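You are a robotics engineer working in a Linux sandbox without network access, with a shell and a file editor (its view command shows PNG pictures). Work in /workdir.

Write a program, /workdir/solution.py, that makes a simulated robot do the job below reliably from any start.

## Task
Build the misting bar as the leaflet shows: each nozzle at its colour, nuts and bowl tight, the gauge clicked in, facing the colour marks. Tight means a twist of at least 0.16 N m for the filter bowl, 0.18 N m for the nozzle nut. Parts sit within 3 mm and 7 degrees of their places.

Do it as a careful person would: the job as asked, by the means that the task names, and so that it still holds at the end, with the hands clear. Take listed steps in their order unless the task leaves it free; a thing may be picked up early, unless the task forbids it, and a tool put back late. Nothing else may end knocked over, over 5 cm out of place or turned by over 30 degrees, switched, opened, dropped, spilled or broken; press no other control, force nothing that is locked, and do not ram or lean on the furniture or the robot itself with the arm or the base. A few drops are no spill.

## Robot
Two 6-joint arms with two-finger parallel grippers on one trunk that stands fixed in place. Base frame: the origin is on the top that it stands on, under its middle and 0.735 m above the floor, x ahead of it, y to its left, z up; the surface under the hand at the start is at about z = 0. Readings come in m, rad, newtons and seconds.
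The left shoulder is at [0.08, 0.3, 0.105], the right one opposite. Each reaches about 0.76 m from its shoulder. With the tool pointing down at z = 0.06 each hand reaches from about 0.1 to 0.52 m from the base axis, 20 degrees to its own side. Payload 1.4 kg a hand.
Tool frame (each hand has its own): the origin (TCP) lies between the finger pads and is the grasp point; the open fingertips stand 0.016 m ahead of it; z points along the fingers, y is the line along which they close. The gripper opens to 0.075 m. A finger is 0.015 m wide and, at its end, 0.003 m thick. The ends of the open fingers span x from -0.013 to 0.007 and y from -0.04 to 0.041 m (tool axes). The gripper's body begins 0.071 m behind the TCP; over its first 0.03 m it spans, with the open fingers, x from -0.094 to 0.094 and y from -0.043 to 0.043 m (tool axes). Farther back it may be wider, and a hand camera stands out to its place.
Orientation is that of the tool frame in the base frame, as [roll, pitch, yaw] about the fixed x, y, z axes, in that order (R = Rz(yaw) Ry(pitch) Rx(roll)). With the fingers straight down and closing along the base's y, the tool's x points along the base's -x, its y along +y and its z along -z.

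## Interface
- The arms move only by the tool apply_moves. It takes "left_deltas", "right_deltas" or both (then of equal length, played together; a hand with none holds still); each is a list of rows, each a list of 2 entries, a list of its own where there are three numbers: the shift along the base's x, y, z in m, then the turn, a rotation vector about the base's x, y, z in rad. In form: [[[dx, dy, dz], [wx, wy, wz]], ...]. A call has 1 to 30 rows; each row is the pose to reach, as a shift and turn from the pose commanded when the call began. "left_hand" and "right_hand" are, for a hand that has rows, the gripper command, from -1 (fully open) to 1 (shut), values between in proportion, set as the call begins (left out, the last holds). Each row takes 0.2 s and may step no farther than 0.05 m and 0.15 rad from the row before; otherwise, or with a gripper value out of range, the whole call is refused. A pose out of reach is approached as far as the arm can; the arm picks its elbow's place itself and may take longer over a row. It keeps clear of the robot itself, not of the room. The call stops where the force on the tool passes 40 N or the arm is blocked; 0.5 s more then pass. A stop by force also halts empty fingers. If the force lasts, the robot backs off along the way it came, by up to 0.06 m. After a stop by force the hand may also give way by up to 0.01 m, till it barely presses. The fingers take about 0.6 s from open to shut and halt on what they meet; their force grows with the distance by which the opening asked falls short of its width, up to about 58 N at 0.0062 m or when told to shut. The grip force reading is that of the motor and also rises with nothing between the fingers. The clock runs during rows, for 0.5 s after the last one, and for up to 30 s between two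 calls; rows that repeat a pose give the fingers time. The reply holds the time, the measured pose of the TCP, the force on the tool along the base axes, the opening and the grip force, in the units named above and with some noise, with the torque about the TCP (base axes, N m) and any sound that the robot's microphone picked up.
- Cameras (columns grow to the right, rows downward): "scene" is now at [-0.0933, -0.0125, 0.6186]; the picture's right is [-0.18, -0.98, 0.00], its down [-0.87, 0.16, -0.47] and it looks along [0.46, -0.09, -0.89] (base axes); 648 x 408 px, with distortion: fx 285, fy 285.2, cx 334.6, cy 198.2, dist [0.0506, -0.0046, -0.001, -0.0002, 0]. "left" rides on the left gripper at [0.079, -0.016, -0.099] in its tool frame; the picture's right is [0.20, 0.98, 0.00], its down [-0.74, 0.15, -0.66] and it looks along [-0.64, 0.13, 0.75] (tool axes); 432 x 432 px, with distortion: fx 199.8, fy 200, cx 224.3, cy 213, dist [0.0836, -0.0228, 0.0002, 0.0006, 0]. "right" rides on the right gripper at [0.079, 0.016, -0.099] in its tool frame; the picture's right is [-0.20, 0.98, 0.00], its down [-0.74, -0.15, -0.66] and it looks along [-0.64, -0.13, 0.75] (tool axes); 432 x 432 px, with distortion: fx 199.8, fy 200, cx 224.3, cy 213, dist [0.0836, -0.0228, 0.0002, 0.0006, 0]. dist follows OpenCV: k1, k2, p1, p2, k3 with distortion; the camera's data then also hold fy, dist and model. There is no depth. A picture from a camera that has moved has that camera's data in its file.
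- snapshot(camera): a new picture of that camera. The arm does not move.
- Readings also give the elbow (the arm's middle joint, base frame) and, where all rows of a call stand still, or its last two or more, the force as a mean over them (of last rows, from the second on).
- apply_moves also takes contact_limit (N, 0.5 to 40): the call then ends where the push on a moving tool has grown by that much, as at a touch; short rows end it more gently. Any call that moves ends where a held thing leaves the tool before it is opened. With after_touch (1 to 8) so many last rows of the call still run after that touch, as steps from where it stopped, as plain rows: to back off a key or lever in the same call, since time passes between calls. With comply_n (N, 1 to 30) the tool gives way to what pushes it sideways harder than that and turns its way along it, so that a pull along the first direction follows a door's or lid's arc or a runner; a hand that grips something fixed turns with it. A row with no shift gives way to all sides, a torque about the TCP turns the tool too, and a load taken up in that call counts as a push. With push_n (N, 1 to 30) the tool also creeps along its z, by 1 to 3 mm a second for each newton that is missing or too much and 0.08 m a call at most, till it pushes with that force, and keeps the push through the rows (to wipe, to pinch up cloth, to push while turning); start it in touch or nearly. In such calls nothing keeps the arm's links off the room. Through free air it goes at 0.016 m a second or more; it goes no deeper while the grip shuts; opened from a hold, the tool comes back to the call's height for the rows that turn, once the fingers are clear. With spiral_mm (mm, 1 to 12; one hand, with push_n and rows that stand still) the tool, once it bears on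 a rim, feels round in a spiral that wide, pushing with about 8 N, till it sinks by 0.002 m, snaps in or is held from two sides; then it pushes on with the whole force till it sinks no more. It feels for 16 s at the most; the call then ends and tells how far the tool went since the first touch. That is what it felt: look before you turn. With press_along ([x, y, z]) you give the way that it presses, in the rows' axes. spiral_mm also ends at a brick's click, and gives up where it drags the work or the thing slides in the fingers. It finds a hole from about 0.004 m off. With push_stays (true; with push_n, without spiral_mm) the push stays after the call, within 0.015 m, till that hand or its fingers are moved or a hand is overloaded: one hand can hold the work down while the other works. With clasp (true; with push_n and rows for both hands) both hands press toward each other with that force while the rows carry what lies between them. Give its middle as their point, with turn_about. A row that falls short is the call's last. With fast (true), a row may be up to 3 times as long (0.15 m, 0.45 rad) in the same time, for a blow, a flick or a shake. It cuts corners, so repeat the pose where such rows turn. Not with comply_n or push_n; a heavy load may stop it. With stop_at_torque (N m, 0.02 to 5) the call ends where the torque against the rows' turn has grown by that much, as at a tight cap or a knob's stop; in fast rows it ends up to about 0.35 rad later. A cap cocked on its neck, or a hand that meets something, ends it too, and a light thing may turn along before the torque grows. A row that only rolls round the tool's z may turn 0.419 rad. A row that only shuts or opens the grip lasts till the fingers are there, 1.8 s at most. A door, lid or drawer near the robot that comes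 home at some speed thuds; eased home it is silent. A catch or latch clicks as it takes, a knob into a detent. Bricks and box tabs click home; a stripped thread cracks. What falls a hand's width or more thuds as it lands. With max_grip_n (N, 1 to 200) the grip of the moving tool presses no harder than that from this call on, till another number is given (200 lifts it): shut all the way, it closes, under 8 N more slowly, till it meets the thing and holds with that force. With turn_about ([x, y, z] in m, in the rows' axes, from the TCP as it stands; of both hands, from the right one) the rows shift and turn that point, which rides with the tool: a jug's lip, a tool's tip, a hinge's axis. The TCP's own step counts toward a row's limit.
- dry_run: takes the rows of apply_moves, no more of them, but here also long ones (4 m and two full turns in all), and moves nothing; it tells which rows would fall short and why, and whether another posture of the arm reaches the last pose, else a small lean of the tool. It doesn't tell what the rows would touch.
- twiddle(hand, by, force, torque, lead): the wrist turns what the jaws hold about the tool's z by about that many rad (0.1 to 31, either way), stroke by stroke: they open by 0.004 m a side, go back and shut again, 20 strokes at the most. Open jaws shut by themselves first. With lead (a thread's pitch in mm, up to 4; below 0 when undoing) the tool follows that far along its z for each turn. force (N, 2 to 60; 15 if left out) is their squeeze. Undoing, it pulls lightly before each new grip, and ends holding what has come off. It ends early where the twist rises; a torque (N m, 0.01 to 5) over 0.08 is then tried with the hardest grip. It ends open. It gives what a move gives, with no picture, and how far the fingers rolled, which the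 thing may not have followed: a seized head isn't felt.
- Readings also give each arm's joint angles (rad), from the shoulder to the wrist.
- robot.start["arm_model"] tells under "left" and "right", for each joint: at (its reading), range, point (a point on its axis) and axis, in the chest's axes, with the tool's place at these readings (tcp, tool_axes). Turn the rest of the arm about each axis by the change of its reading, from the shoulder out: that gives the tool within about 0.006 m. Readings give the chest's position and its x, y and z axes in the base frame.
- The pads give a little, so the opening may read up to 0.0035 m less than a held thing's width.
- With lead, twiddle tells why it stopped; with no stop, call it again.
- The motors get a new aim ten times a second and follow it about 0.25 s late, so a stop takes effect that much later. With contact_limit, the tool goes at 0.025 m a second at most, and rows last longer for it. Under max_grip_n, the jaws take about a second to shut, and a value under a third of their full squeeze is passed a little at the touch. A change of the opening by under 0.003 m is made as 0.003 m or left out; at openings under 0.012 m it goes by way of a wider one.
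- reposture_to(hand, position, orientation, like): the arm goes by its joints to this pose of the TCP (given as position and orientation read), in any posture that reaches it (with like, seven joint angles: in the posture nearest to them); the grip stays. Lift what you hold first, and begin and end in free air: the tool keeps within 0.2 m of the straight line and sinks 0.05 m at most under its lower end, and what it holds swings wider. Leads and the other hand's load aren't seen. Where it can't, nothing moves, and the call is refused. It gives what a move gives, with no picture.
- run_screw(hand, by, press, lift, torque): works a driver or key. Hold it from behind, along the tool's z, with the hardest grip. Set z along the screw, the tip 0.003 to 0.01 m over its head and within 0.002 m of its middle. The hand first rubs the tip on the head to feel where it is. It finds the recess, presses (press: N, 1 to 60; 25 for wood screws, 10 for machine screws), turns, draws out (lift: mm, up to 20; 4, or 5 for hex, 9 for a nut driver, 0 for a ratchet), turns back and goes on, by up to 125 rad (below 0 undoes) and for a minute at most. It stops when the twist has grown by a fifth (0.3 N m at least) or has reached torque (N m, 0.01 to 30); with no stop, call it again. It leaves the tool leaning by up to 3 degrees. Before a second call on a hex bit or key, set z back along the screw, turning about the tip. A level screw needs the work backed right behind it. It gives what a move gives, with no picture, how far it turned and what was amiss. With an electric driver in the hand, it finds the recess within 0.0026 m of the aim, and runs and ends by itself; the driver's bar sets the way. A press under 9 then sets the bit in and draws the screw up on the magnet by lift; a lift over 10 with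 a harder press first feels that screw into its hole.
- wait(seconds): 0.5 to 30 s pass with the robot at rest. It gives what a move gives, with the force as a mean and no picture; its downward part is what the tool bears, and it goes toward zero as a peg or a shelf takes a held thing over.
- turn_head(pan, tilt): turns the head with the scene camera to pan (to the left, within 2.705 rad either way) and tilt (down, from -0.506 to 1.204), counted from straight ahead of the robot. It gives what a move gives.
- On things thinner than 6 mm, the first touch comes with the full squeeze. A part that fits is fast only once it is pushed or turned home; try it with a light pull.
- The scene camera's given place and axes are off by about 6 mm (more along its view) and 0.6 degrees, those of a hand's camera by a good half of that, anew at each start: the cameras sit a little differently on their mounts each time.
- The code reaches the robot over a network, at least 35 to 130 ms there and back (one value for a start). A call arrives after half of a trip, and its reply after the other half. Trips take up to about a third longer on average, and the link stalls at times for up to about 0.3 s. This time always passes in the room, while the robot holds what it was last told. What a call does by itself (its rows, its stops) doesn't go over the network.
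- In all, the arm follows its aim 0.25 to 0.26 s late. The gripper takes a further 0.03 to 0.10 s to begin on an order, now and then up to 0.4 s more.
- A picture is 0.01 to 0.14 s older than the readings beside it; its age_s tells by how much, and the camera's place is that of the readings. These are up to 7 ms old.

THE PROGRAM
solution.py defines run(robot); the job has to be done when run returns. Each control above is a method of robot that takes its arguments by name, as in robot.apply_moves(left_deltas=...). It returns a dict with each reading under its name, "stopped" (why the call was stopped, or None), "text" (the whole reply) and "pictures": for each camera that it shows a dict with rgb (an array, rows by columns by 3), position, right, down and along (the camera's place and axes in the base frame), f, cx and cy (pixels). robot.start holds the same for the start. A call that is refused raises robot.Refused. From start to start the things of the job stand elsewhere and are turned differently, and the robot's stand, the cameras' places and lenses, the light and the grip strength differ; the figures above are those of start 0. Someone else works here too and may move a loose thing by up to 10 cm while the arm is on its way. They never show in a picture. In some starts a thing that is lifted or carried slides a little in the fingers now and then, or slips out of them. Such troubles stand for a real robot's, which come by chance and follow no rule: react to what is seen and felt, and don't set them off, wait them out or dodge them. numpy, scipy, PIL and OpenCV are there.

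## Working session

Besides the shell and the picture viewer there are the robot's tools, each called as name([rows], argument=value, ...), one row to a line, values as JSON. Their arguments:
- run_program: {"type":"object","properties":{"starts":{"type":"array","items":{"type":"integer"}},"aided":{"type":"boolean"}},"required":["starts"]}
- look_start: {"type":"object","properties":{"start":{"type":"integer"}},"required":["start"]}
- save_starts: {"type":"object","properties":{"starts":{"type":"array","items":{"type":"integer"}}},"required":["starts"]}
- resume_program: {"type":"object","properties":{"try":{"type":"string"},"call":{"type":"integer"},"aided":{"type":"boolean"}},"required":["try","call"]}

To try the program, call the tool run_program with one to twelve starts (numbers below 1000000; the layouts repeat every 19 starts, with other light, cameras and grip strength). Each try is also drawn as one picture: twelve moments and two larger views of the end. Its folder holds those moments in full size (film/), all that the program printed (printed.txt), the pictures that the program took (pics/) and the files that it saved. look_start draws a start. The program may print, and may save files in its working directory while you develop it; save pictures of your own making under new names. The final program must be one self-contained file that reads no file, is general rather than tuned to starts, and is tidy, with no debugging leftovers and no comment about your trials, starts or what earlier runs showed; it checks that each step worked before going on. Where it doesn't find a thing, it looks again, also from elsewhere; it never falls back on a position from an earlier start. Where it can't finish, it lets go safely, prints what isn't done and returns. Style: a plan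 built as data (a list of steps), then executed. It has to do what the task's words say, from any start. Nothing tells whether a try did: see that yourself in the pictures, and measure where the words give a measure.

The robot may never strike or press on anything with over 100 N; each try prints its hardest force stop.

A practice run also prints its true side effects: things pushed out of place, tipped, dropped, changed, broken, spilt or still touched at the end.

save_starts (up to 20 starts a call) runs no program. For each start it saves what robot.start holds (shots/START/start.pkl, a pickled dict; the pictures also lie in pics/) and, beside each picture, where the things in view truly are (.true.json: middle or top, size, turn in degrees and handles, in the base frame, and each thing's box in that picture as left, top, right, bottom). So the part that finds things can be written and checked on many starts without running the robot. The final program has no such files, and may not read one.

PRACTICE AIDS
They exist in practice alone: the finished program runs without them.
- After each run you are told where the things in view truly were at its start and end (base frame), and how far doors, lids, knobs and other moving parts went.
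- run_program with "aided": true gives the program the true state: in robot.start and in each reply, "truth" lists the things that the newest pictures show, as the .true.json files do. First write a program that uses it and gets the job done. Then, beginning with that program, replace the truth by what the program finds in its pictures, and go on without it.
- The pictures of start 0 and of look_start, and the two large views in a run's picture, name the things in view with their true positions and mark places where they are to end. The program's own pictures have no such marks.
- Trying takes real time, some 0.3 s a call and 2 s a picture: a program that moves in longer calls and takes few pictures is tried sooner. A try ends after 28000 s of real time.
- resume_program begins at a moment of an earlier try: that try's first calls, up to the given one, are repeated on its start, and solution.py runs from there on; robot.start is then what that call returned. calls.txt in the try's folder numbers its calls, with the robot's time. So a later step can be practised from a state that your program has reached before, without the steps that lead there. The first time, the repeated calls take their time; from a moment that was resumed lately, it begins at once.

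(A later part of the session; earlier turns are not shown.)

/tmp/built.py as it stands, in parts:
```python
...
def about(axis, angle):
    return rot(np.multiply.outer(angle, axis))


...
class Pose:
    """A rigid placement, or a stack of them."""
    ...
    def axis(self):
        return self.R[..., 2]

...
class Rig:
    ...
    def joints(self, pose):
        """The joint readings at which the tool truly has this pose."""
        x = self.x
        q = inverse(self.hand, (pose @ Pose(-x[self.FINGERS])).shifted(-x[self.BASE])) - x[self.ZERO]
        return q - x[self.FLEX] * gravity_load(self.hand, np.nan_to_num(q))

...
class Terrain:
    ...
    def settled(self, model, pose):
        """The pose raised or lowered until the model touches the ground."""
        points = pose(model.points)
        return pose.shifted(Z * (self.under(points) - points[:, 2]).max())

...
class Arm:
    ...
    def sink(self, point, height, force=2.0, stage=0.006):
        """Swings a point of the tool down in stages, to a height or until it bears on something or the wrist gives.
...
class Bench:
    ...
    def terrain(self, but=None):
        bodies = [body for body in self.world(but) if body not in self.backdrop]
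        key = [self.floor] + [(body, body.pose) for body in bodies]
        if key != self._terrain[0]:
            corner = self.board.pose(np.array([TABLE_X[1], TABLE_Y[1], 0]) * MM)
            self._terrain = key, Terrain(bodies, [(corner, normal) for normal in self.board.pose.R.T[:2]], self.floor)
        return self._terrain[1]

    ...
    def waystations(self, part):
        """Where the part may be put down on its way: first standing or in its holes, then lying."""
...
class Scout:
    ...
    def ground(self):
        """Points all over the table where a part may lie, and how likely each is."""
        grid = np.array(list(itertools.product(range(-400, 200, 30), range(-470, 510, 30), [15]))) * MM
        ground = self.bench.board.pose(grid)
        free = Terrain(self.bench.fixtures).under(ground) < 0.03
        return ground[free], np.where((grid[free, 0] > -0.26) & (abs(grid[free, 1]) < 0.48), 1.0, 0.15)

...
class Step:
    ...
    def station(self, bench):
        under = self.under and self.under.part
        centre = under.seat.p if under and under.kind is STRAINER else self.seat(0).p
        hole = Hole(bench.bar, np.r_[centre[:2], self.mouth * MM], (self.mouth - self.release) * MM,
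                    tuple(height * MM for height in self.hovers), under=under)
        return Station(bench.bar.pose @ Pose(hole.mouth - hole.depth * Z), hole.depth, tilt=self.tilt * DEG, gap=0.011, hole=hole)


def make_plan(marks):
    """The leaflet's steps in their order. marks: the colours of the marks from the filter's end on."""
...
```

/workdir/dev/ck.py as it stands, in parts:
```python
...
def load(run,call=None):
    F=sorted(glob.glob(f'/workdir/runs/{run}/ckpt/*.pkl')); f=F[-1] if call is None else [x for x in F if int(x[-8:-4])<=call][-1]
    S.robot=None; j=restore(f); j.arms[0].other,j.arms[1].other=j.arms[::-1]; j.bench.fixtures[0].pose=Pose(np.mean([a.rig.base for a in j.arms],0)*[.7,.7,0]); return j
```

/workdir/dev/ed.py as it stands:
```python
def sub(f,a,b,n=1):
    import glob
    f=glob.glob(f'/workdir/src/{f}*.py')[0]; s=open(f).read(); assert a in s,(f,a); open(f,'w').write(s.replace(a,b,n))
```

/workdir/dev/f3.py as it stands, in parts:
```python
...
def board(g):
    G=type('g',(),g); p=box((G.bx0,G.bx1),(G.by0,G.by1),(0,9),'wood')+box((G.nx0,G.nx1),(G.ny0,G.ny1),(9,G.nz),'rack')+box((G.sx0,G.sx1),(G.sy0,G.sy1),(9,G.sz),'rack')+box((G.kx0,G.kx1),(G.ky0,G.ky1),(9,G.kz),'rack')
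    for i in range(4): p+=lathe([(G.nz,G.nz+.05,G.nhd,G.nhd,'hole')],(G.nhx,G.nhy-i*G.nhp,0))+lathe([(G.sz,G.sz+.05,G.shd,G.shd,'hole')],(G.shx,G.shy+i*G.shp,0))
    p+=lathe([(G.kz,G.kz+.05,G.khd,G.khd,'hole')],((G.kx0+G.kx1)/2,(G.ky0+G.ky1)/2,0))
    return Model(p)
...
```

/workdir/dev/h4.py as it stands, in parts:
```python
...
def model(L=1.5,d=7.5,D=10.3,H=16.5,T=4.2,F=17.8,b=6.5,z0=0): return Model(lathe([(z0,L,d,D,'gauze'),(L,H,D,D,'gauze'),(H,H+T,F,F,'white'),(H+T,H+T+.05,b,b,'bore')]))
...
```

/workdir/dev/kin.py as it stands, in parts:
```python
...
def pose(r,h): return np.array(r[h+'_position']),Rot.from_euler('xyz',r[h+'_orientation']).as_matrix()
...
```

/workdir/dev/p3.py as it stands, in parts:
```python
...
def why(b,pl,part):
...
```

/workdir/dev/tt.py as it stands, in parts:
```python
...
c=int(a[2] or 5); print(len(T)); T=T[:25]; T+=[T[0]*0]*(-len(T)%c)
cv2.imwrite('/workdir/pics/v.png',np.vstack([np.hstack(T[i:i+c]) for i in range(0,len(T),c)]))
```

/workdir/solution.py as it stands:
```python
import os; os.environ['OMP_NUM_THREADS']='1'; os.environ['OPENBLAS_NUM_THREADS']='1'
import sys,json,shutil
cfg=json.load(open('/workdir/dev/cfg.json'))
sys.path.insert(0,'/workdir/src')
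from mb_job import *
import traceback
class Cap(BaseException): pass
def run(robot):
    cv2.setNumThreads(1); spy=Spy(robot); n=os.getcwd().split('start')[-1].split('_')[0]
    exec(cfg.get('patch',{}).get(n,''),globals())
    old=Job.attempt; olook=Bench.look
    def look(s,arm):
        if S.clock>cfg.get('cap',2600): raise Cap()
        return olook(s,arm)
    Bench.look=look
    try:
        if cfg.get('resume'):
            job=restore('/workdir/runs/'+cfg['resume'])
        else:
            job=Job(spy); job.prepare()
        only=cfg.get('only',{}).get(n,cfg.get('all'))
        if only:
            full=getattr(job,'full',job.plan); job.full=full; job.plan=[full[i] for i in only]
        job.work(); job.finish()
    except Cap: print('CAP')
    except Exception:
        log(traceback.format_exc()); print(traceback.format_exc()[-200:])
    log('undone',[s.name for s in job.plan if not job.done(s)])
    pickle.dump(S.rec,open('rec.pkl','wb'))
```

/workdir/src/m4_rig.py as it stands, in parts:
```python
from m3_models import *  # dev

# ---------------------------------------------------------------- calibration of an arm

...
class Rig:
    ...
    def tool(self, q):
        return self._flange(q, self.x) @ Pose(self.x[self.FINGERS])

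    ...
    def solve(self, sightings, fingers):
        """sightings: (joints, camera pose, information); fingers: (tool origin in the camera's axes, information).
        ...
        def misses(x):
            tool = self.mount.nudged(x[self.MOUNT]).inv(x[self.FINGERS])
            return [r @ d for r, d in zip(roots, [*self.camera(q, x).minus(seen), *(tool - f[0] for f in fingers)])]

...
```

```bash
cd /workdir; grep -c Traceback /tmp/mock_start{3,14}/log.txt; grep -h '!!!' /tmp/mock_start{3,14}/log.txt | sed 's/.*!!!//' | sort | uniq -c; cat > /tmp/e.py <<'E'
import sys; sys.path.insert(0,'/workdir/dev')
from ed import sub
sub('m8','''            misses = arm.rig.solve(list(arm.sightings.values()), list(arm.finger_sightings.values()))
            log("cal", arm.hand, f"{fit.quality:.2f}", fit.count, misses[-1:].round(1), len(misses), (misses > 5).sum(), misses.round(1) if len(views) > 1 else "")  # dev
''','''            arm.rig.solve(list(arm.sightings.values()), list(arm.finger_sightings.values()))
            log("cal", arm.hand, f"{fit.quality:.2f}", fit.count, S.misses[-1:].round(1), len(S.misses), (S.misses > 5).sum(), S.misses.round(1) if len(views) > 1 else "")  # dev
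''')
sub('ma','''        left = arm.sink(lowest, tool(lowest)[2] - 0.005, 1.0, 0.004)
        log("put down", mm(left - 0.005), ''','''        arm.sink(lowest, tool(lowest)[2] - 0.005, 1.0, 0.004)
        log("put down", mm(arm.tool(lowest)[2] - tool(lowest)[2]), ''')
E
python3 /tmp/e.py; grep -n "def solve" -A36 src/m4_rig.py
```

```text
/tmp/mock_start3/log.txt:0
/tmp/mock_start14/log.txt:0
     20  the green nozzle is nowhere to be seen
65:    def solve(self, sightings, fingers):
66-        """sightings: (joints, camera pose, information); fingers: (tool origin in the camera's axes, information).
67-        Returns by how many standard deviations each sighting is missed."""
68-        def root(information, blur):
69-            return np.linalg.cholesky(np.linalg.inv(np.linalg.inv(information + 1e2 * np.eye(len(blur))) + blur)).T
70-
71-        q = np.array([s[0] for s in sightings])
72-        roots = [root(s[2], self.BLUR) for s in sightings] + [root(f[1], np.eye(3) * MM**2) for f in fingers]
73-        seen = Pose([s[1].p for s in sightings], np.array([s[1].R for s in sightings]))
74-
75-        def misses(x):
76-            tool = self.mount.nudged(x[self.MOUNT]).inv(x[self.FINGERS])
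77-            return [r @ d for r, d in zip(roots, [*self.camera(q, x).minus(seen), *(tool - f[0] for f in fingers)])]
78-
79-        for step in range(6):
80-            now = misses(self.x)
81-            weight = np.concatenate([np.full(len(m), 1 / (1 + m @ m / 16) if step else 1.0) for m in now])
82-            miss = np.concatenate(now)
83-            J = np.stack([np.concatenate(misses(self.x + 1e-6 * e)) - miss for e in np.eye(len(self.x))], 1) / 1e-6
84-            information = J.T @ (J * weight[:, None]) + np.diag(self.SIGMA**-2)
85-            self.x = self.x - np.linalg.solve(information, J.T @ (weight * miss) + (self.x - self.USUAL) / self.SIGMA**2)
86-        return np.array([norm(m) for m in misses(self.x)[:len(sightings)]])
```

```bash
cd /workdir; cat > /tmp/e.py <<'E'
import sys; sys.path.insert(0,'/workdir/dev')
from ed import sub
sub('m4','''axes, information).
        Returns by how many standard deviations each sighting is missed."""''','''axes, information)."""''')
sub('m4','''        return np.array([norm(m) for m in misses(self.x)[:len(sightings)]])''','''        S.misses = np.array([norm(m) for m in misses(self.x)[:len(sightings)]])  # dev''')
sub('m4','from m3_models import *  # dev\n','from m3_models import *  # dev\nfrom devtrace import *  # dev\n')
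E
python3 /tmp/e.py; python3 dev/build.py; cp -r src old/src_ctx11b; cp solution.py old/solution_v1.py
```

```text
undefined set()
unused []
2850 lines; longest 132 over 130: 2
```

run_program(starts=[76,79])

```text
start 76: the program ran to its end; ended at 1745 s after 871 calls; force stops 1, the hardest at 40 N; side effects: none; picture: runs/020_start76/film.png
truly, at the start (base frame, m): filter screen middle [0.222, 0.119, 0.036], turned -11.0 degrees; thimble strainer middle [0.307, 0.239, 0.02], turned -88.0 degrees; red mist nozzle middle [0.292, -0.364, 0.025], turned 70.0 degrees; thimble strainer middle [0.202, 0.2, 0.02], turned 98.0 degrees; yellow mist nozzle middle [0.206, -0.284, 0.016], turned -66.0 degrees; thimble strainer middle [0.168, 0.202, 0.011], turned -76.0 degrees; green mist nozzle middle [0.304, -0.406, 0.025], turned 21.0 degrees; thimble strainer middle [0.193, 0.314, 0.02], turned -158.0 degrees; blue mist nozzle middle [0.279, -0.302, 0.025], turned -166.0 degrees; filter bowl middle [0.397, 0.304, 0.033], turned 38.0 degrees; pressure gauge middle [0.465, 0.25, 0.047], turned -65.0 degrees; nozzle nut middle [0.352, -0.257, 0.02], turned 88.0 degrees; nozzle nut middle [0.344, -0.374, 0.02], turned -100.0 degrees; nozzle nut middle [0.401, -0.298, 0.02], turned 70.0 degrees; nozzle nut middle [0.497, -0.32, 0.02], turned 89.0 degrees; yellow t-shirt middle [0.337, -0.561, 0.031], its own corners (two of the hem, then the upper outer ends) [[0.348, -0.593, 0.009], [0.355, -0.567, 0.001], [0.423, -0.503, 0.001], [0.237, -0.588, 0.002]], the middle of its top edge [0.32, -0.517, 0.002], 21% lying open
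truly, at the end (base frame, m): filter screen middle [0.375, 0.119, 0.095], turned -2.0 degrees; red mist nozzle middle [0.374, -0.008, 0.095], turned 89.0 degrees; yellow mist nozzle middle [0.374, -0.064, 0.095], turned 48.0 degrees; green mist nozzle middle [0.374, -0.12, 0.095], turned 43.0 degrees; blue mist nozzle middle [0.374, -0.177, 0.095], turned -171.0 degrees; filter bowl middle [0.375, 0.119, 0.099], turned 130.0 degrees; pressure gauge middle [0.375, 0.051, 0.095], turned -91.0 degrees; nozzle nut middle [0.375, -0.009, 0.079], turned -79.0 degrees; nozzle nut middle [0.374, -0.177, 0.079], turned 65.0 degrees; nozzle nut middle [0.375, -0.065, 0.079], turned -115.0 degrees; nozzle nut middle [0.375, -0.121, 0.079], turned -96.0 degrees
bowl screwed over the screen: the left arm was stopped: stopped in row 3 (left hand): the force on the tool passed its limit at 40 N (the readings are from after the stop)
The misting bar is built.

start 79: the program ran to its end; ended at 1962 s after 972 calls; force stops 0; side effects: none; picture: runs/020_start79/film.png
truly, at the start (base frame, m): filter screen middle [0.277, 0.284, 0.036], turned -63.0 degrees; thimble strainer middle [0.351, 0.298, 0.02], turned -176.0 degrees; red mist nozzle middle [0.152, -0.315, 0.016], turned -83.0 degrees; thimble strainer middle [0.232, 0.206, 0.02], turned -15.0 degrees; yellow mist nozzle middle [0.267, -0.238, 0.025], turned -80.0 degrees; thimble strainer middle [0.353, 0.333, 0.02], turned -28.0 degrees; green mist nozzle middle [0.224, -0.383, 0.025], turned -84.0 degrees; thimble strainer middle [0.249, 0.383, 0.02], turned 172.0 degrees; blue mist nozzle middle [0.155, -0.265, 0.016], turned 76.0 degrees; filter bowl middle [0.301, 0.393, 0.033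], turned -7.0 degrees; pressure gauge middle [0.479, 0.365, 0.017], turned 7.0 degrees; nozzle nut middle [0.318, -0.264, 0.02], turned -100.0 degrees; nozzle nut middle [0.302, -0.331, 0.02], turned -107.0 degrees; nozzle nut middle [0.412, -0.196, 0.02], turned 28.0 degrees; nozzle nut middle [0.456, -0.362, 0.02], turned 79.0 degrees; yellow t-shirt middle [0.287, -0.511, 0.031], its own corners (two of the hem, then the upper outer ends) [[0.298, -0.543, 0.009], [0.305, -0.517, 0.001], [0.373, -0.453, 0.001], [0.187, -0.538, 0.002]], the middle of its top edge [0.27, -0.467, 0.002], 21% lying open
truly, at the end (base frame, m): filter screen middle [0.324, 0.169, 0.095], turned -62.0 degrees; red mist nozzle middle [0.324, 0.042, 0.095], turned 105.0 degrees; yellow mist nozzle middle [0.324, -0.014, 0.095], turned -78.0 degrees; green mist nozzle middle [0.324, -0.07, 0.095], turned -43.0 degrees; blue mist nozzle middle [0.324, -0.126, 0.095], turned -96.0 degrees; filter bowl middle [0.325, 0.17, 0.099], turned -120.0 degrees; pressure gauge middle [0.18, 0.443, 0.025], turned 14.0 degrees; nozzle nut middle [0.324, -0.014, 0.079], turned 70.0 degrees; nozzle nut middle [0.324, -0.07, 0.079], turned 76.0 degrees; nozzle nut middle [0.325, 0.042, 0.079], turned -154.0 degrees; nozzle nut middle [0.324, -0.126, 0.079], turned -110.0 degrees
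the red nozzle is hard to see between the fingers
gauge clicked in, facing the marks: the gauge does not come to lie as needed
gauge clicked in, facing the marks: there is no way to take the gauge
gauge clicked in, facing the marks: there is no way to take the gauge
gauge clicked in, facing the marks: there is no way to take the gauge
gauge clicked in, facing the marks: there is no way to take the gauge
gauge clicked in, facing the marks: there is no way to take the gauge
gauge clicked in, facing the marks: there is no way to take the gauge
gauge clicked in, facing the marks: there is no way to take the gauge
gauge clicked in, facing the marks: there is no way to take the gauge
gauge clicked in, facing the marks: there is no way to take the gauge
Not done: gauge clicked in, facing the marks
```

```bash
cd /workdir; ls runs/020_start79 runs/020_start79/film; ls runs/020_start79/pics | wc -l; ls runs/020_start79/pics | tail -150 | grep png | tr '\n' ' '; cat dev/ck.py
```

```text
runs/020_start79:
calls.txt
film
film.png
pics
printed.txt
solution.py

runs/020_start79/film:
00_0s.png
01_49s.png
02_110s.png
03_181s.png
04_288s.png
05_447s.png
06_687s.png
07_891s.png
08_1099s.png
09_1296s.png
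10_1608s.png
11_1962s.png
436
528_left.png 531_left.png 535_left.png 549_left.png 552_right.png 554_right.png 560_right.png 562_right.png 565_right.png 570_right.png 574_right.png 579_right.png 585_right.png 604_right.png 608_left.png 649_right.png 651_right.png 657_right.png 661_right.png 664_right.png 666_right.png 670_right.png 674_right.png 678_right.png 687_right.png 690_left.png 729_right.png 731_right.png 737_right.png 741_right.png 744_right.png 746_right.png 749_right.png 754_right.png 772_right.png 774_right.png 814_right.png 816_right.png 822_right.png 824_right.png 827_right.png 830_right.png 835_right.png 844_right.png 846_right.png 884_left.png 886_left.png 892_left.png 896_left.png 904_left.png 906_left.png 908_left.png 914_left.png 916_left.png 924_left.png 927_left.png 929_left.png 935_left.png 937_left.png 940_left.png 942_left.png 945_left.png 950_left.png 953_left.png 955_left.png 957_left.png 962_left.png 965_left.png 970_left.png 973_left.png 978_left.png 982_left.png 990_left.png 993_left.png 995_left.png # load a checkpoint offline
import os; os.environ['OMP_NUM_THREADS']='1'
import sys,glob,time,types; sys.path.insert(0,'/workdir/src')
from mb_job import *
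def load(run,call=None):
    F=sorted(glob.glob(f'/workdir/runs/{run}/ckpt/*.pkl')); f=F[-1] if call is None else [x for x in F if int(x[-8:-4])<=call][-1]
    S.robot=None; j=restore(f); j.arms[0].other,j.arms[1].other=j.arms[::-1]; j.bench.fixtures[0].pose=Pose(np.mean([a.rig.base for a in j.arms],0)*[.7,.7,0]); return j
```

View /workdir/runs/020_start79/film.png

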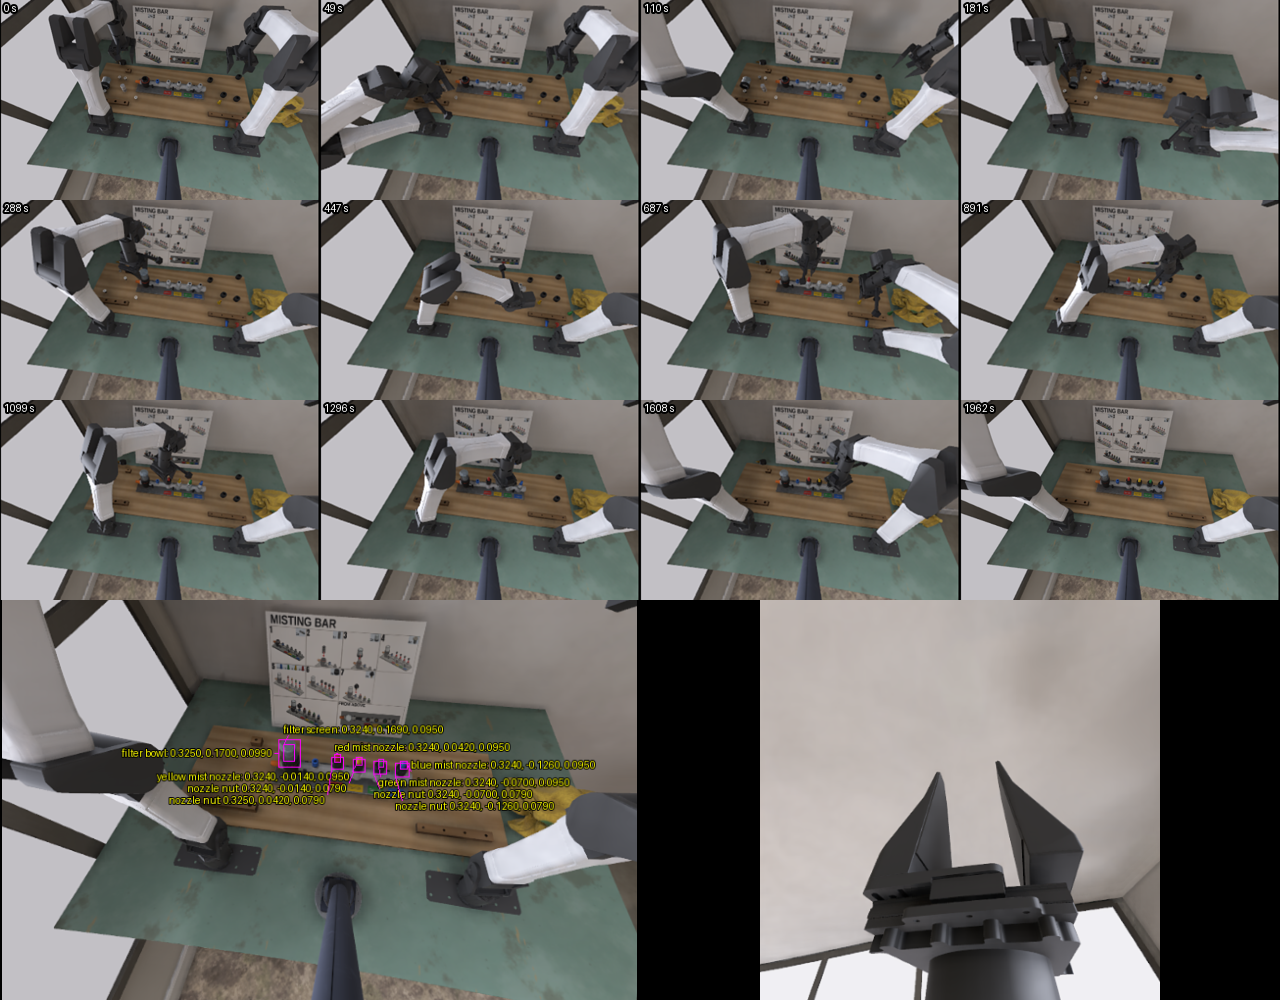

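```bash
cd /workdir; cat > dev/pp.py <<'E'
# contact sheet of a run's own pictures: pp.py RUN first last [cols] [size]
import sys,glob,cv2,numpy as np
r,lo,hi=sys.argv[1],int(sys.argv[2]),int(sys.argv[3]); c=int((sys.argv+[6])[4]); n=int((sys.argv+[0,250])[5] or 250) if len(sys.argv)>5 else 250
F=sorted((int(f.split('/')[-1].split('_')[0]),f) for f in glob.glob(f'/workdir/runs/*{r}/pics/*.png')); T=[]
for k,f in F:
    if lo<=k<=hi:
        im=cv2.imread(f)[::-1,::-1]; im=cv2.resize(im[60:360,60:360] if im.shape[0]==432 else im,(n,n),interpolation=cv2.INTER_AREA); cv2.putText(im,f.split('/')[-1][:5],(3,15),0,.5,(0,255,255),1,cv2.LINE_AA); T.append(im)
print(len(T)); T=T[:30]; T+=[T[0]*0]*(-len(T)%c); cv2.imwrite('/workdir/pics/v.png',np.vstack([np.hstack(T[i:i+c]) for i in range(0,len(T),c)]))
E
python3 dev/pp.py 020_start79 884 999 6
```

```text
30
```

View /workdir/pics/v.png

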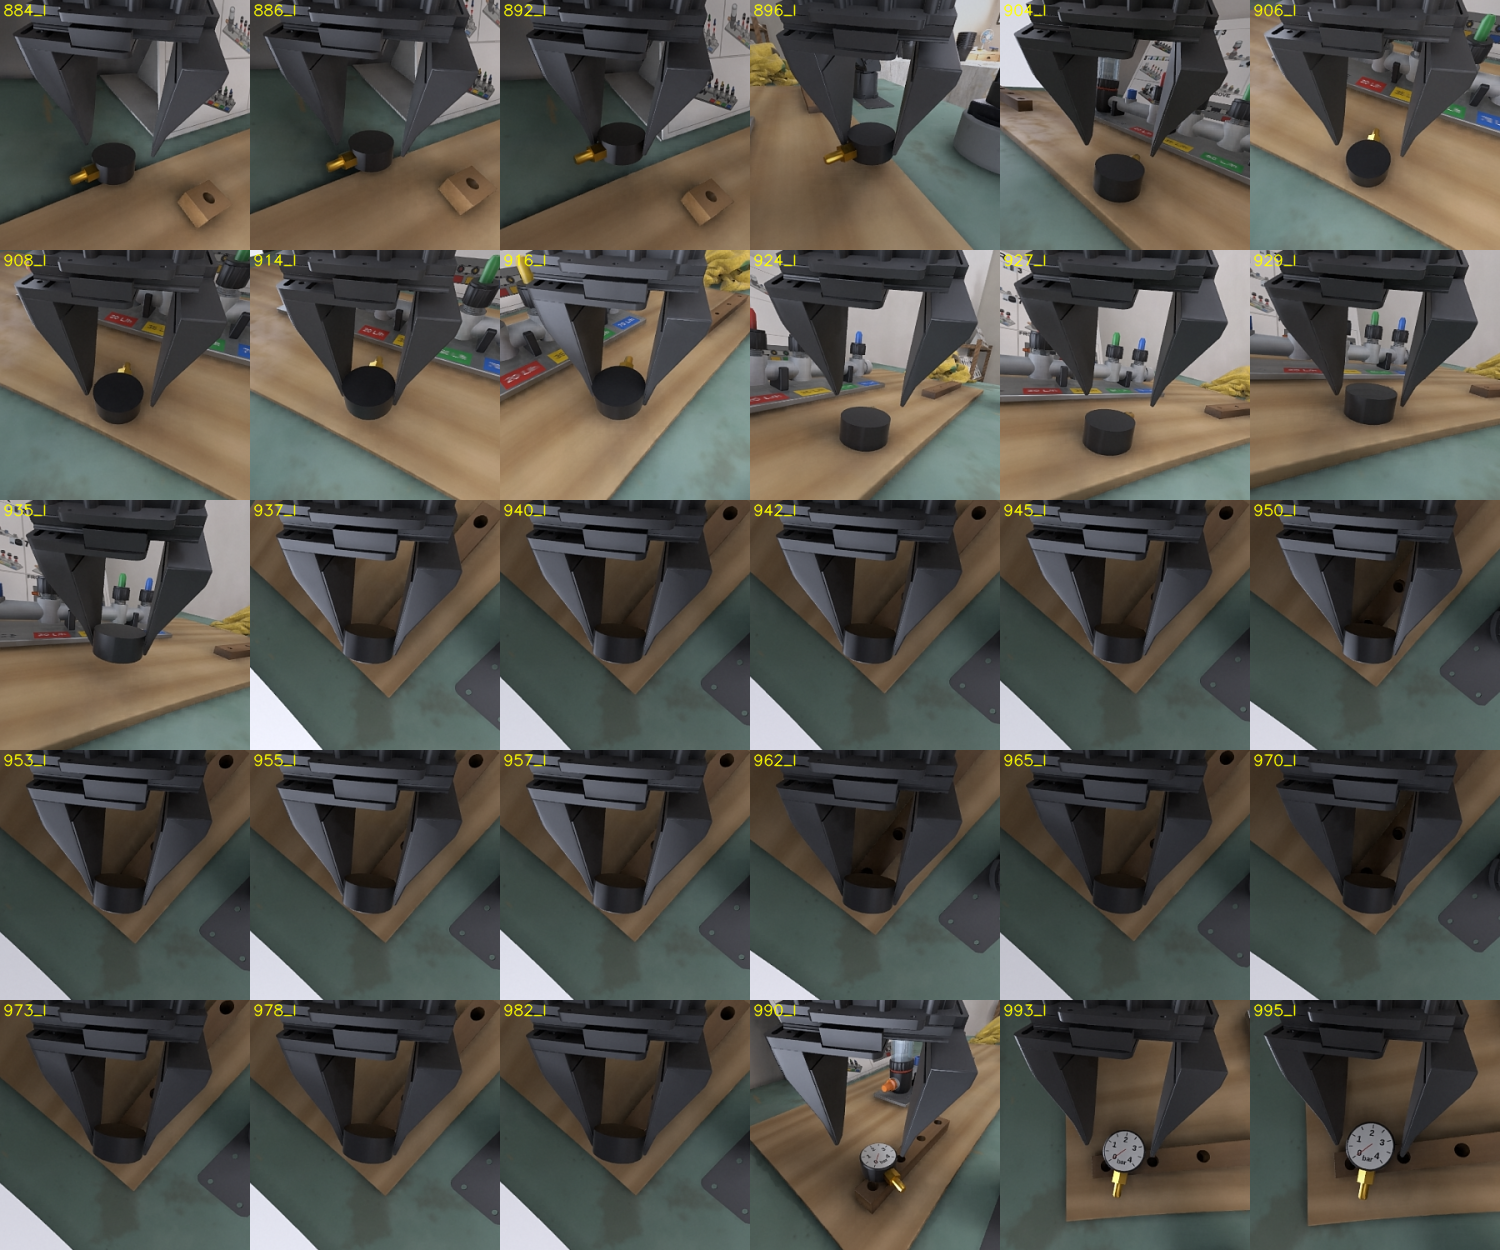

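```bash
cd /workdir; python3 dev/pp.py 020_start79 996 1200 6; tail -3 runs/020_start79/calls.txt; grep -n "GAUGE_BLOCK =" src/m3*.py; sed -n 33,58p src/m3_models.py
```

```text
14
970 1953.8 s apply_moves
971 1953.8 s snapshot
972 1961.8 s apply_moves
10:GAUGE_BLOCK = [(89.3, 258, 26.2, 9.3)]
def board_model():
    """The work board with its racks and the gauge's block, in the frame of a bar that lies in its middle."""
    pieces = box((-185.3, 142.6), (-441.2, 417.2), (0, 9), "wood")
    for holes in (NOZZLE_RACK, STRAINER_RACK, GAUGE_BLOCK):
        (x, first, top, _), last = holes[0], holes[-1][1]
        pieces += box((x - 12, x + 12), (first - 16, last + 16), (9, top), "rack")
        for _, y, _, bore in holes:
            pieces += lathe([(top, top + 0.05, bore, bore, "hole")], (x, y, 0))
    return Model(pieces)


def surroundings_model():
    """The leaflet on its stand and the end of the table where other things are kept, in the board's frame."""
    outline = ((160, 0), (160, 14), (250, 272), (362, 272), (362, 0))
    return Model(hull([(x, y, z) for y in (-227, 203) for x, z in outline], "unknown")
                 + box((-200, 130), (TABLE_Y[0], -480), (0, 60), "unknown"))


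def backdrop_model():
    """The walls at two edges of the table and the floor beyond the other two, in the board's frame."""
    (near, far), (right, left), wide = TABLE_X, TABLE_Y, (-2000, 2000)
    return Model(box((far, 2000), wide, (-9, 900), "unknown") + box(wide, (left, 2000), (-9, 900), "unknown")
                 + box((-2000, near), wide, (-9, 1), "unknown") + box(wide, (-2000, right), (-9, 1), "unknown"))


def stand_model():
```

View /workdir/pics/v.png

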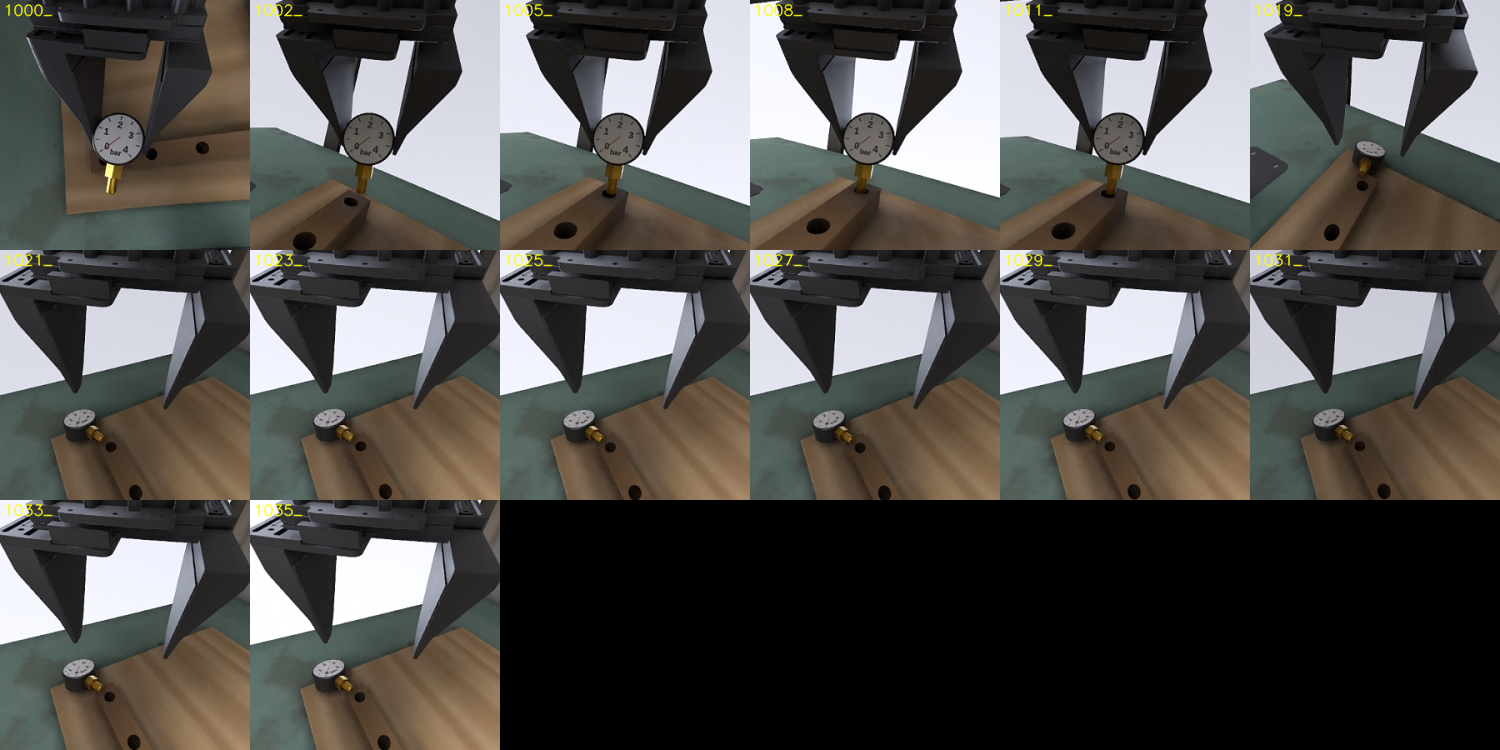

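```bash
cd /workdir; for d in runs/01[6-9]_start*; do [ -f $d/log.txt ] && awk -v d=${d#runs/} '/=====/{on=($0~/gauge clicked/)} on&&/--- leg/{s=s" |"substr($6,1,1) $8 ($0~/True\)/?"h":($0~/goal/?"G":"l")); if($0~/True\)/){x=$0; sub(/.*array\(\[/,"",x); split(x,a,","); s=s"("int(a[1])","int(a[2])")"}} on&&/ tap /{s=s"."} on&&/   sunk/{k=$5} on&&/recheck/{x=$0; sub(/.*tilt /,"",x); split(x,a," "); s=s" t"a[1]} on&&/!!!/{x=$0; sub(/.*!!! /,"",x); s=s" !"substr(x,11,12)} END{if(s~/h\(/)print d,s}' $d/log.txt; done | cut -c1-260
```

```text
017_start39  |l-80l t90 |l-60h(246,156) t90. |l15G t7.
017_start40  |l-90l t90 |l-55h(194,151) t90... |l10G t6.
017_start43  |l-60h(251,258) t90 !cannot be pu |l-50h(251,158) t90. |r20G t7.
017_start47  |l-50h(238,200) t90. |r25G t9 ! |r35G t9 !is not where |l25G t9.
017_start48  |l-90l t90 !o room for t |l-100l t90 |l-55h(240,155) t90 !slipped out  |l-45h(240,105) t90. |r20G t7..
017_start50  |l-60h(245,201) t90 ! |l95l t90 |l-60h(245,201) t90.... |l15G t9.
017_start53  |l-60h(233,254) t90. |l10G t97 !is not where !o way to tak !o way to tak !is nowhere t !is nowhere t |l10G t97 !is not where
017_start54  |l-85l t90 ! |l-85l t90 |r50h(240,157) t90. |l20G t0.
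017_start55  |l-60h(258,102) t90 !cannot be pu |r50h(258,102) t90. |l25G t15.
019_start58  |l-60h(245,163) t90.. |l15G t7.
019_start59  |l-85l t90 |l-55h(188,158) t90 ! |l-55h(188,158) t90 ! |l-55h(188,158) t90. |r20G t0.
019_start62  |l-60h(240,157) t90 !cannot be pu |l-55h(240,157) t90..... !does not go  |r55h(240,157) t90. |l15G t7.
019_start67  |l-55h(250,107) t90 ! |l-55h(250,107) t90 ! |l-55h(250,107) t90. |r20G t10.
019_start70  |l125l t106 |l-60h(245,500) t90 !is not where |l50h(245,550) t90..... |l5G t9.
019_start71  |l100l t90 !s missed the |l115l t90 |l-55h(243,203) t90..... |r30G t9 ! |l15G t9.
019_start72  |l-85l t90 |l-55h(248,404) t90.... |l10G t6.
019_start73  |l-55h(249,157) t90 ! |l-85l t90 ! |l-90l t90 |l-55h(249,157) t90. |r20G t0 !slipped out  |r30G t9.
019_start74  |l-85l t90 |l-55h(260,92) t90. |r20G t0.
```

```bash
cd /workdir; cat dev/p3.py | head -40; cat > /tmp/a.py <<'E'
import sys; sys.path.insert(0,'/workdir/dev')
from ck import *
j=load('019_start60',0) if 0 else load('019_start60',400); b,pl=j.bench,j.planner
for p in b.parts: p.model=p.kind.model
g=[p for p in b.parts if p.kind is GAUGE][0]; b.parts=[p for p in b.parts if p.seat or p is g]
st=make_plan(b.marks)[-1]; goal=st.station(b)
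for yaw in (14-90,14+90,14,194):
  for tip in (90,80):
    R=about(Z,yaw*DEG)@about(Y,tip*DEG); c=np.array([.18,.443,.025]); g.pose=b.finder.ground.settled(g.model,Pose(c-R@g.model.centre,R))
    t0=time.time(); leg=pl.way(g,goal,b.waystations(g),b.terrain(g),())
    print(yaw,tip,mm(g.middle),g.pose.axis.round(2),g.pose.R[:,0].round(2),leg and (leg.arm.hand,S.grasp,round(S.total,1),leg.arm.rig.joints(leg.tool).round(2)),round(time.time()-t0))
E
python3 /tmp/a.py
```

```text
import sys; sys.path.insert(0,'/workdir/dev'); from p1 import *
import collections
def why(b,pl,part):
    st=Station(part.pose); T=b.terrain(part); G=grasps_of(part.kind); tools=pl.spins(part.kind,part.pose,72)[:,None]@G.tool
    tilt=np.broadcast_to(G.tilt,tools.p.shape[:2]).ravel(); sty=np.broadcast_to(G.style,tools.p.shape[:2]).ravel(); W=np.broadcast_to(G.width,tools.p.shape[:2]).ravel(); tools=Pose(tools.p.reshape(-1,3),tools.R.reshape(-1,3,3))
    ok=(tools.axis[:,2]<-.25)&(abs(tools.R[:,2,1])<.65); tools,tilt,W,sty=tools[ok],tilt[ok],W[ok],sty[ok]
    for arm in pl.arms:
        q=arm.rig.joints(tools); l=arm.rig.joints(tools.shifted(.02*Z)); reach=np.minimum(joint_room(q),joint_room(l)+.04); i=np.flatnonzero(reach>-.03)
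        if not len(i): print('  ',arm.hand,'no reach'); continue
        r=l[i]-np.outer(.02/norm((tools.p[i]-shoulder(arm.hand))[:,:2],axis=1),SHOULDER)
        M=np.c_[reach[i]*100,np.choose(np.unique(W[i],return_inverse=True)[1],[pl.hand_room(arm,q[i],w+.013,T) for w in np.unique(W[i])])*1e3,np.array([pl.body_room(arm,a,T) for a in (q[i],l[i],r)]).T*1e3,np.array([self_room(arm.hand,a) for a in (q[i],l[i],r)]).T*1e3]
        sc=np.minimum(M[:,0]-4,M[:,1:5].min(1)+2)
        for k in [np.flatnonzero(sty[i]==s)[sc[sty[i]==s].argmax()] for s in np.unique(sty[i]) if sc[sty[i]==s].max()>max(sc.max()-12,-45)]: print(sty[i][k],'  ',arm.hand,'tilt %.0f'%(tilt[i][k]/DEG),M[k].round(0),q[i][k].round(2))
if __name__=='__main__':
  for s in map(int,sys.argv[1].split(',')):
    b,pl=make(s,s)
    for p in b.parts:
        if min(norm((p.middle-shoulder(h))[:2]) for h in SIDE)<.16: print(s,p.kind.name,mm(p.middle),'board',mm(b.board.pose.inv(p.middle)),'tip %.0f'%(p.tip/DEG)); why(b,pl,p)
-76 90 [180. 443.  40.] [ 0.24 -0.97  0.  ] [ 0. -0. -1.] ('left', (np.int64(168), 0, 0), np.float64(4.2), array([-0.45, -0.45,  2.52,  0.96,  2.16,  1.22])) 3
-76 80 [180.  443.   34.5] [ 0.24 -0.96  0.17] [ 0.04 -0.17 -0.98] ('left', (np.int64(169), 0, 0), np.float64(3.7), array([-0.54, -0.44,  2.51,  0.93,  2.06,  1.13])) 2
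104 90 [180.  443.   33.6] [-0.24  0.97  0.  ] [-0.  0. -1.] None 3
104 80 [180.  443.   39.2] [-0.24  0.96  0.17] [-0.04  0.17 -0.98] ('left', (np.int64(167), 1, -45), np.float64(4.6), array([-1.01, -0.4 ,  2.45,  0.98,  1.17, -1.66])) 2
14 90 [180.  443.   19.3] [0.97 0.24 0.  ] [ 0.  0. -1.] None 3
14 80 [180.  443.   20.8] [0.96 0.24 0.17] [ 0.17  0.04 -0.98] ('left', (np.int64(168), 1, 45), np.float64(5.1), array([-0.57, -0.2 ,  2.41,  1.09,  2.05,  2.  ])) 3
194 90 [180.  443.   19.3] [-0.97 -0.24  0.  ] [-0. -0. -1.] ('left', (np.int64(168), 1, 25), np.float64(4.8), array([-1.22, -0.41,  2.59,  0.88,  0.96, -1.47])) 2
194 80 [180.  443.   20.8] [-0.96 -0.24  0.17] [-0.17 -0.04 -0.98] ('left', (np.int64(239), 1, 25), np.float64(5.2), array([-1.01, -0.31,  2.46,  0.95,  1.2 , -1.26])) 2
```

```bash
cd /workdir; sed -i 's/^import sys; sys.path.insert(0,.\/workdir\/dev.); from p1 import \*/import sys; sys.path.insert(0,"\/workdir\/dev"); from ck import */' dev/p3.py; grep -n "TABLE_X, TABLE_Y =" src/m3*.py; cat > /tmp/a.py <<'E'
import sys; sys.path.insert(0,'/workdir/dev')
from p3 import *
j=load('019_start60',400); b,pl=j.bench,j.planner
for p in b.parts: p.model=p.kind.model
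g=[p for p in b.parts if p.kind is GAUGE][0]; b.parts=[p for p in b.parts if p.seat or p is g]
print(mm(b.board.pose.p))
for skew in (0,-25,-45,-70,45):
    R=about(Z,(104+skew)*DEG)@about(Y,84*DEG); c=np.array([.18,.443,.025])+(0.011*about(Z,104*DEG)[:,0]); g.pose=Pose(c-R@np.array([0,0,.044]),R)
    print(skew); why(b,pl,g)
E
python3 /tmp/a.py
```

```text
11:TABLE_X, TABLE_Y = (-445, 355), (-655, 525)
[323.9  41.6   0. ]
0
1    left tilt 100 [60.  4. 13. 13. 24. 24. 34. 38.] [-0.87 -0.3   2.45  0.85  1.79  0.83]
2    left tilt 100 [61.  8. 14. 14. 25. 26. 33. 37.] [-0.86 -0.31  2.44  0.87  1.79  0.83]
3    left tilt -95 [14.  5.  7.  7. 10. 22. 19. 19.] [-0.49 -0.37  2.57  0.93  1.75 -1.92]
4    left tilt -95 [14.  7.  8.  7. 10. 21. 18. 18.] [-0.49 -0.38  2.55  0.95  1.75 -1.92]
   right no reach
-25
1    left tilt 100 [58.  4. 13. 13. 24. 29. 34. 34.] [-0.88 -0.33  2.48  0.78  1.7   0.39]
2    left tilt 100 [59.  8. 14. 14. 26. 29. 35. 35.] [-0.87 -0.34  2.47  0.8   1.7   0.39]
   right no reach
-45
1    left tilt 95 [64.  5. -2. -2.  8. 11. 16. 16.] [-0.9  -0.25  2.42  0.81  1.59  0.03]
2    left tilt 95 [65.  7. -1. -1.  9. 11. 17. 17.] [-0.9  -0.26  2.41  0.83  1.59  0.03]
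   right no reach
-70
1    left tilt 95 [64. -1.  2.  2. 12. 14. 20. 20.] [-0.87 -0.25  2.42  0.81  1.51 -0.37]
2    left tilt 95 [65.  1.  2.  2. 12. 14. 20. 20.] [-0.87 -0.26  2.41  0.83  1.51 -0.37]
   right no reach
45
1    left tilt 100 [41.  4. 12. 12. 22. 37. 41. 44.] [-0.86 -0.22  2.39  1.05  1.84  1.65]
2    left tilt 100 [41.  8. 13. 13. 23. 39. 42. 44.] [-0.86 -0.23  2.38  1.07  1.84  1.65]
3    left tilt -70 [52.  4.  5.  5.  7. 35. 46. 55.] [-0.87 -0.25  2.41  0.97  1.32 -1.51]
4    left tilt -75 [50.  6.  8.  8. 11. 41. 52. 54.] [-0.8  -0.24  2.39  0.98  1.41 -1.44]
   right no reach
```

```bash
cd /workdir; for d in 019_start70 017_start53; do echo $d; awk '/=====/{on=($0~/gauge clicked/)} on' runs/$d/log.txt | grep "leg\|sunk\|touch\|held\|recheck\|!!!\|line up" | awk '/leg/{n++} n>=2&&n<=3 || (FILENAME~/x/)' | cut -c1-165 | head -0; done; awk '/=====/{on=($0~/gauge clicked/)} on' runs/019_start70/log.txt | awk '/--- leg/{n++} n==3' | grep "leg\|sunk\|touch\|held\|recheck\|!!!\| sink" | cut -c1-165 | tail -32;  awk '/=====/{on=($0~/gauge clicked/)} on' runs/017_start53/log.txt | awk '/--- leg/{n++} n<=2' | grep "leg\|sunk\|touch\|held\|recheck\|!!!\| sink" | cut -c1-165 | head -16 | tail -10
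```

```text
019_start70
017_start53
[941 1960s c184]     sink 11.1 -0.4 3.2
[941 1960s c184]   sunk 0.9 [ 0.2 -1.4 -0.9] bearing 3.2 False
[942 1960s c184] held 0.76 [-0.3  0.1  0.2] [-0.1 -0.4  0. ] gauge [240.  556.6  62.6] tip 8 | err [-2.   1.6  1.6] tilt 12 yaw -134.0 true [242. 555.  61.]
[942 1960s c184]   touch [-0.4 -1.3 -0.2] [ 0.3 -0.2  0.2]
[945 1962s c184] held 0.72 [-0.1 -0.  -0. ] [ 0.2 -0.3  0.2] gauge [240.6 556.9  63.4] tip 8 | err [-1.4  1.9  2.4] tilt 12 yaw -134.0 true [242. 555.  61.]
[946 1963s c184]     sink 11.4 0.8 1.4
[947 1964s c184]     sink 11.1 0.6 4.6
[947 1964s c184]   sunk 0.9 [-0.2 -1.  -0.9] bearing 4.6 False
[948 1964s c184] held 0.73 [ 0.1  0.  -0.1] [-0.   0.2  0.1] gauge [239.9 557.   62.2] tip 8 | err [-2.1  2.   1.2] tilt 12 yaw -134.0 true [242. 555.  61.]
[948 1964s c184]   touch [-0.5 -1.1 -0.3] [ 0.3 -0.3  0.3]
[951 1966s c184] held 0.75 [ 0.3 -0.1 -0.2] [-0.   0.6 -0.4] gauge [240.3 557.5  65.2] tip 9 | err [-1.7  1.5  1.2] tilt 12 yaw -134.0 true [242. 556.  64.]
[952 1968s c184]     sink 13.2 1.3 0.1
[953 1969s c185]     sink 11.5 -0.2 2.8
[953 1969s c185]   sunk 0.5 [ 0.3 -1.2 -0.5] bearing 2.8 False
[954 1969s c185] held 0.74 [-0.2  0.1  0.1] [-0.1 -0.3  0.1] gauge [239.8 556.9  62.3] tip 8 | err [-1.2  1.9  1.3] tilt 12 yaw -134.0 true [241. 555.  61.]
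[954 1969s c185]   touch [-0.6 -1.1 -0.3] [ 0.4 -0.3  0.3]
[957 1971s c185] held 0.76 [ 0.1 -0.1 -0.1] [ 0.1  0.2 -0.1] gauge [240.3 556.9  64.3] tip 8 | err [-1.7  1.9  1.3] tilt 12 yaw -134.0 true [242. 555.  63.]
[962 1980s c185] held 0.76 [-0.3  0.   0.3] [-0.  -0.5 -0. ] gauge [242.3 557.1  64.3] tip 9 | err [-1.7  1.1  2.3] tilt 13 yaw -134.0 true [244. 556.  62.]
[963 1981s c185]     sink 11.0 1.3 -0.0
[964 1982s c185]     sink 10.7 -0.5 4.1
[964 1982s c185]   sunk 1.3 [ 2.  -0.3 -1.3] bearing 4.1 False
[965 1982s c185] held 0.74 [ 0.1  0.  -0.1] [0.1 0.1 0.2] gauge [242.  556.9  62.3] tip 8 | err [-1.   1.9  1.3] tilt 13 yaw -134.0 true [243. 555.  61.]
[965 1982s c185]   touch [ 1.1 -0.8 -0.5] [ 0.6 -0.5  0.5]
[968 1984s c186] held 0.75 [ 0.1 -0.1 -0.1] [0.2 0.1 0. ] gauge [242.3 557.1  64.2] tip 8 | err [-1.7  1.1  1.2] tilt 13 yaw -134.0 true [244. 556.  63.]
[972 1994s c186] held 0.74 [ 0.1  0.  -0.1] [0.  0.2 0.1] gauge [240.4 558.7  65.7] tip 8 | err [-0.6  0.7  1.7] tilt 12 yaw -134.0 true [241. 558.  64.]
[973 1996s c186]     sink 11.0 1.2 -1.4
[974 1997s c186]     sink 7.0 -0.0 -0.3
[975 1998s c186]     sink 3.0 -0.1 0.1
[976 1999s c186]     sink 0.9 -0.5 1.4
[977 2000s c186]     sink -0.3 0.5 0.8
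[977 2000s c186]   sunk 12.3 [ -2.8  -0.5 -12.3] bearing 0.8 False
[978 2000s c186] held 0.72 [ 0.8  0.1 -0.6] [-0.1  1.4  0.2] gauge [238.8 557.1  50.9] tip 9 | err [-1.2  0.1  1.9] tilt 11 yaw -134.0 true [240. 557.  49.]
[208 482s c63] held 0.72 [0.2 2.  0.3] [-1.5  0.7 -2.2] gauge [248.5 257.4  74.7] tip 14 | err [ -8.5   1.4 -16.3] tilt 105 yaw -64.0 true [257. 256.  91.]
[211 485s c63] held 0.73 [-0.4 -1.2  0.4] [1.  0.3 1.6] gauge [247.4 259.9  66.3] tip 9 | err [ -8.6   2.9 -15.7] tilt 101 yaw -67.0 true [256. 257.  82.]
[217 497s c63] held 0.77 [-0.2  0.1 -0.1] [-0.2 -0.3 -0.1] gauge [249.5 257.3  65.5] tip 11 | err [ -9.5   2.3 -16.5] tilt 103 yaw -65.0 true [259. 255.  82.]
[218 498s c63]     sink 11.3 0.0 -0.6
[219 500s c63]     sink 6.8 -0.1 -0.4
[220 501s c63]     sink 2.3 0.4 -1.3
[221 502s c63]     sink -0.0 -0.1 -1.3
[221 502s c63]   sunk 12.0 [ -4.    4.3 -12. ] bearing -1.3 False
[222 502s c64] held 0.75 [ 0.2 -0.1  0. ] [0.1 0.3 0. ] gauge [246.4 261.9  51.3] tip 7 | err [-10.6   3.9 -14.7] tilt 97 yaw -71.0 true [257. 258.  66.]
[224 505s c64] --- leg left tilt 10 style 1 (0, 0) total 0.8 [ 0.29 -0.28  2.29  1.19  1.4  -1.78] goal
```

```bash
cd /workdir; for d in runs/01[7-9]_start*; do [ -f $d/log.txt ] && awk -v d=${d#runs/} '/=====/{k=$5} /--- leg/{on=($0~/True\)/); if(on){x=$0; sub(/.*array\(\[/,"",x); split(x,a,","); r=sqrt((a[1]-80)^2+(($6=="left"?1:-1)*a[2]-300)^2); s=s" |"substr(k,1,3) $8"r"int(r)}} on&&/   sunk/{s=s" "$5} END{if(s)print substr(d,10),s}' $d/log.txt; done | cut -c1-220; sed -n 1,60p src/m6_arm.py | grep -n "STIFFNESS =\|FRICTION =\|PLAY =" 
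```

```text
38  |yel-65r190 |yel60r529 |yel-65r190 |yel60r190 0.1 |yel-65r190
39  |red-65r219 -0.2 |gau-60r219 11.6
40  |gre-65r187 |gre-65r187 |gre-65r187 |gre-65r187 |gre-65r187 |gre-65r187 |gre-65r187 2.4 |gau-55r187 3.9 3.1 12.0
43  |gau-60r176 |gau-50r222 13.0
47  |gre60r431 1.3 |gau-50r187 11.5
48  |yel-70r252 -0.4 |gau-55r216 |gau-45r252 13.6
50  |gau-60r192 |gau-60r192 4.9 4.8 4.5 11.3
51  |red-65r192 -0.3
53  |gau-60r160 12.0
54  |gau50r484 11.2
55  |gau-60r266 |gau50r440 10.4
58  |red-70r214 1.6 |gau-60r214 2.8 9.9
59  |gre-65r178 3.2 |gau-55r178 |gau-55r178 |gau-55r178 13.0
62  |gau-60r214 |gau-55r214 3.2 4.0 4.0 4.3 3.9 |gau55r484 11.3
66  |red70r433 0.8 |gre60r433 |gre-65r433 4.0
67  |red-70r441 0.5 |yel-70r257 1.4 |gau-55r257 |gau-55r257 |gau-55r257 12.1
70  |red-70r224 1.5 |gau-60r260 |gau50r300 0.9 0.9 0.5 1.3 12.3
71  |str-30r189 11.3 |red-70r189 2.5 |gre-70r189 2.9 |blu-70r189 2.2 |gau-55r189 3.9 3.4 3.4 3.6 11.4
72  |str-5r197 10.1 |gau-55r197 3.3 2.7 3.3 12.7
73  |str0r221 9.2 |gau-55r221 |gau-55r221 12.8
74  |str-10r275 4.2 8.9 |gau-55r275 12.3
43:    PLAY = np.array([0.17, 0.08, 0.02, 0.03, 0.12, 0.09]) * DEG
44:    FRICTION = np.array([7.2, 6, 6, 12, 15.2, 15]) * 1e-3
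47:    STIFFNESS = np.array([80.0, 80, 80, 10, 10, 10])
```

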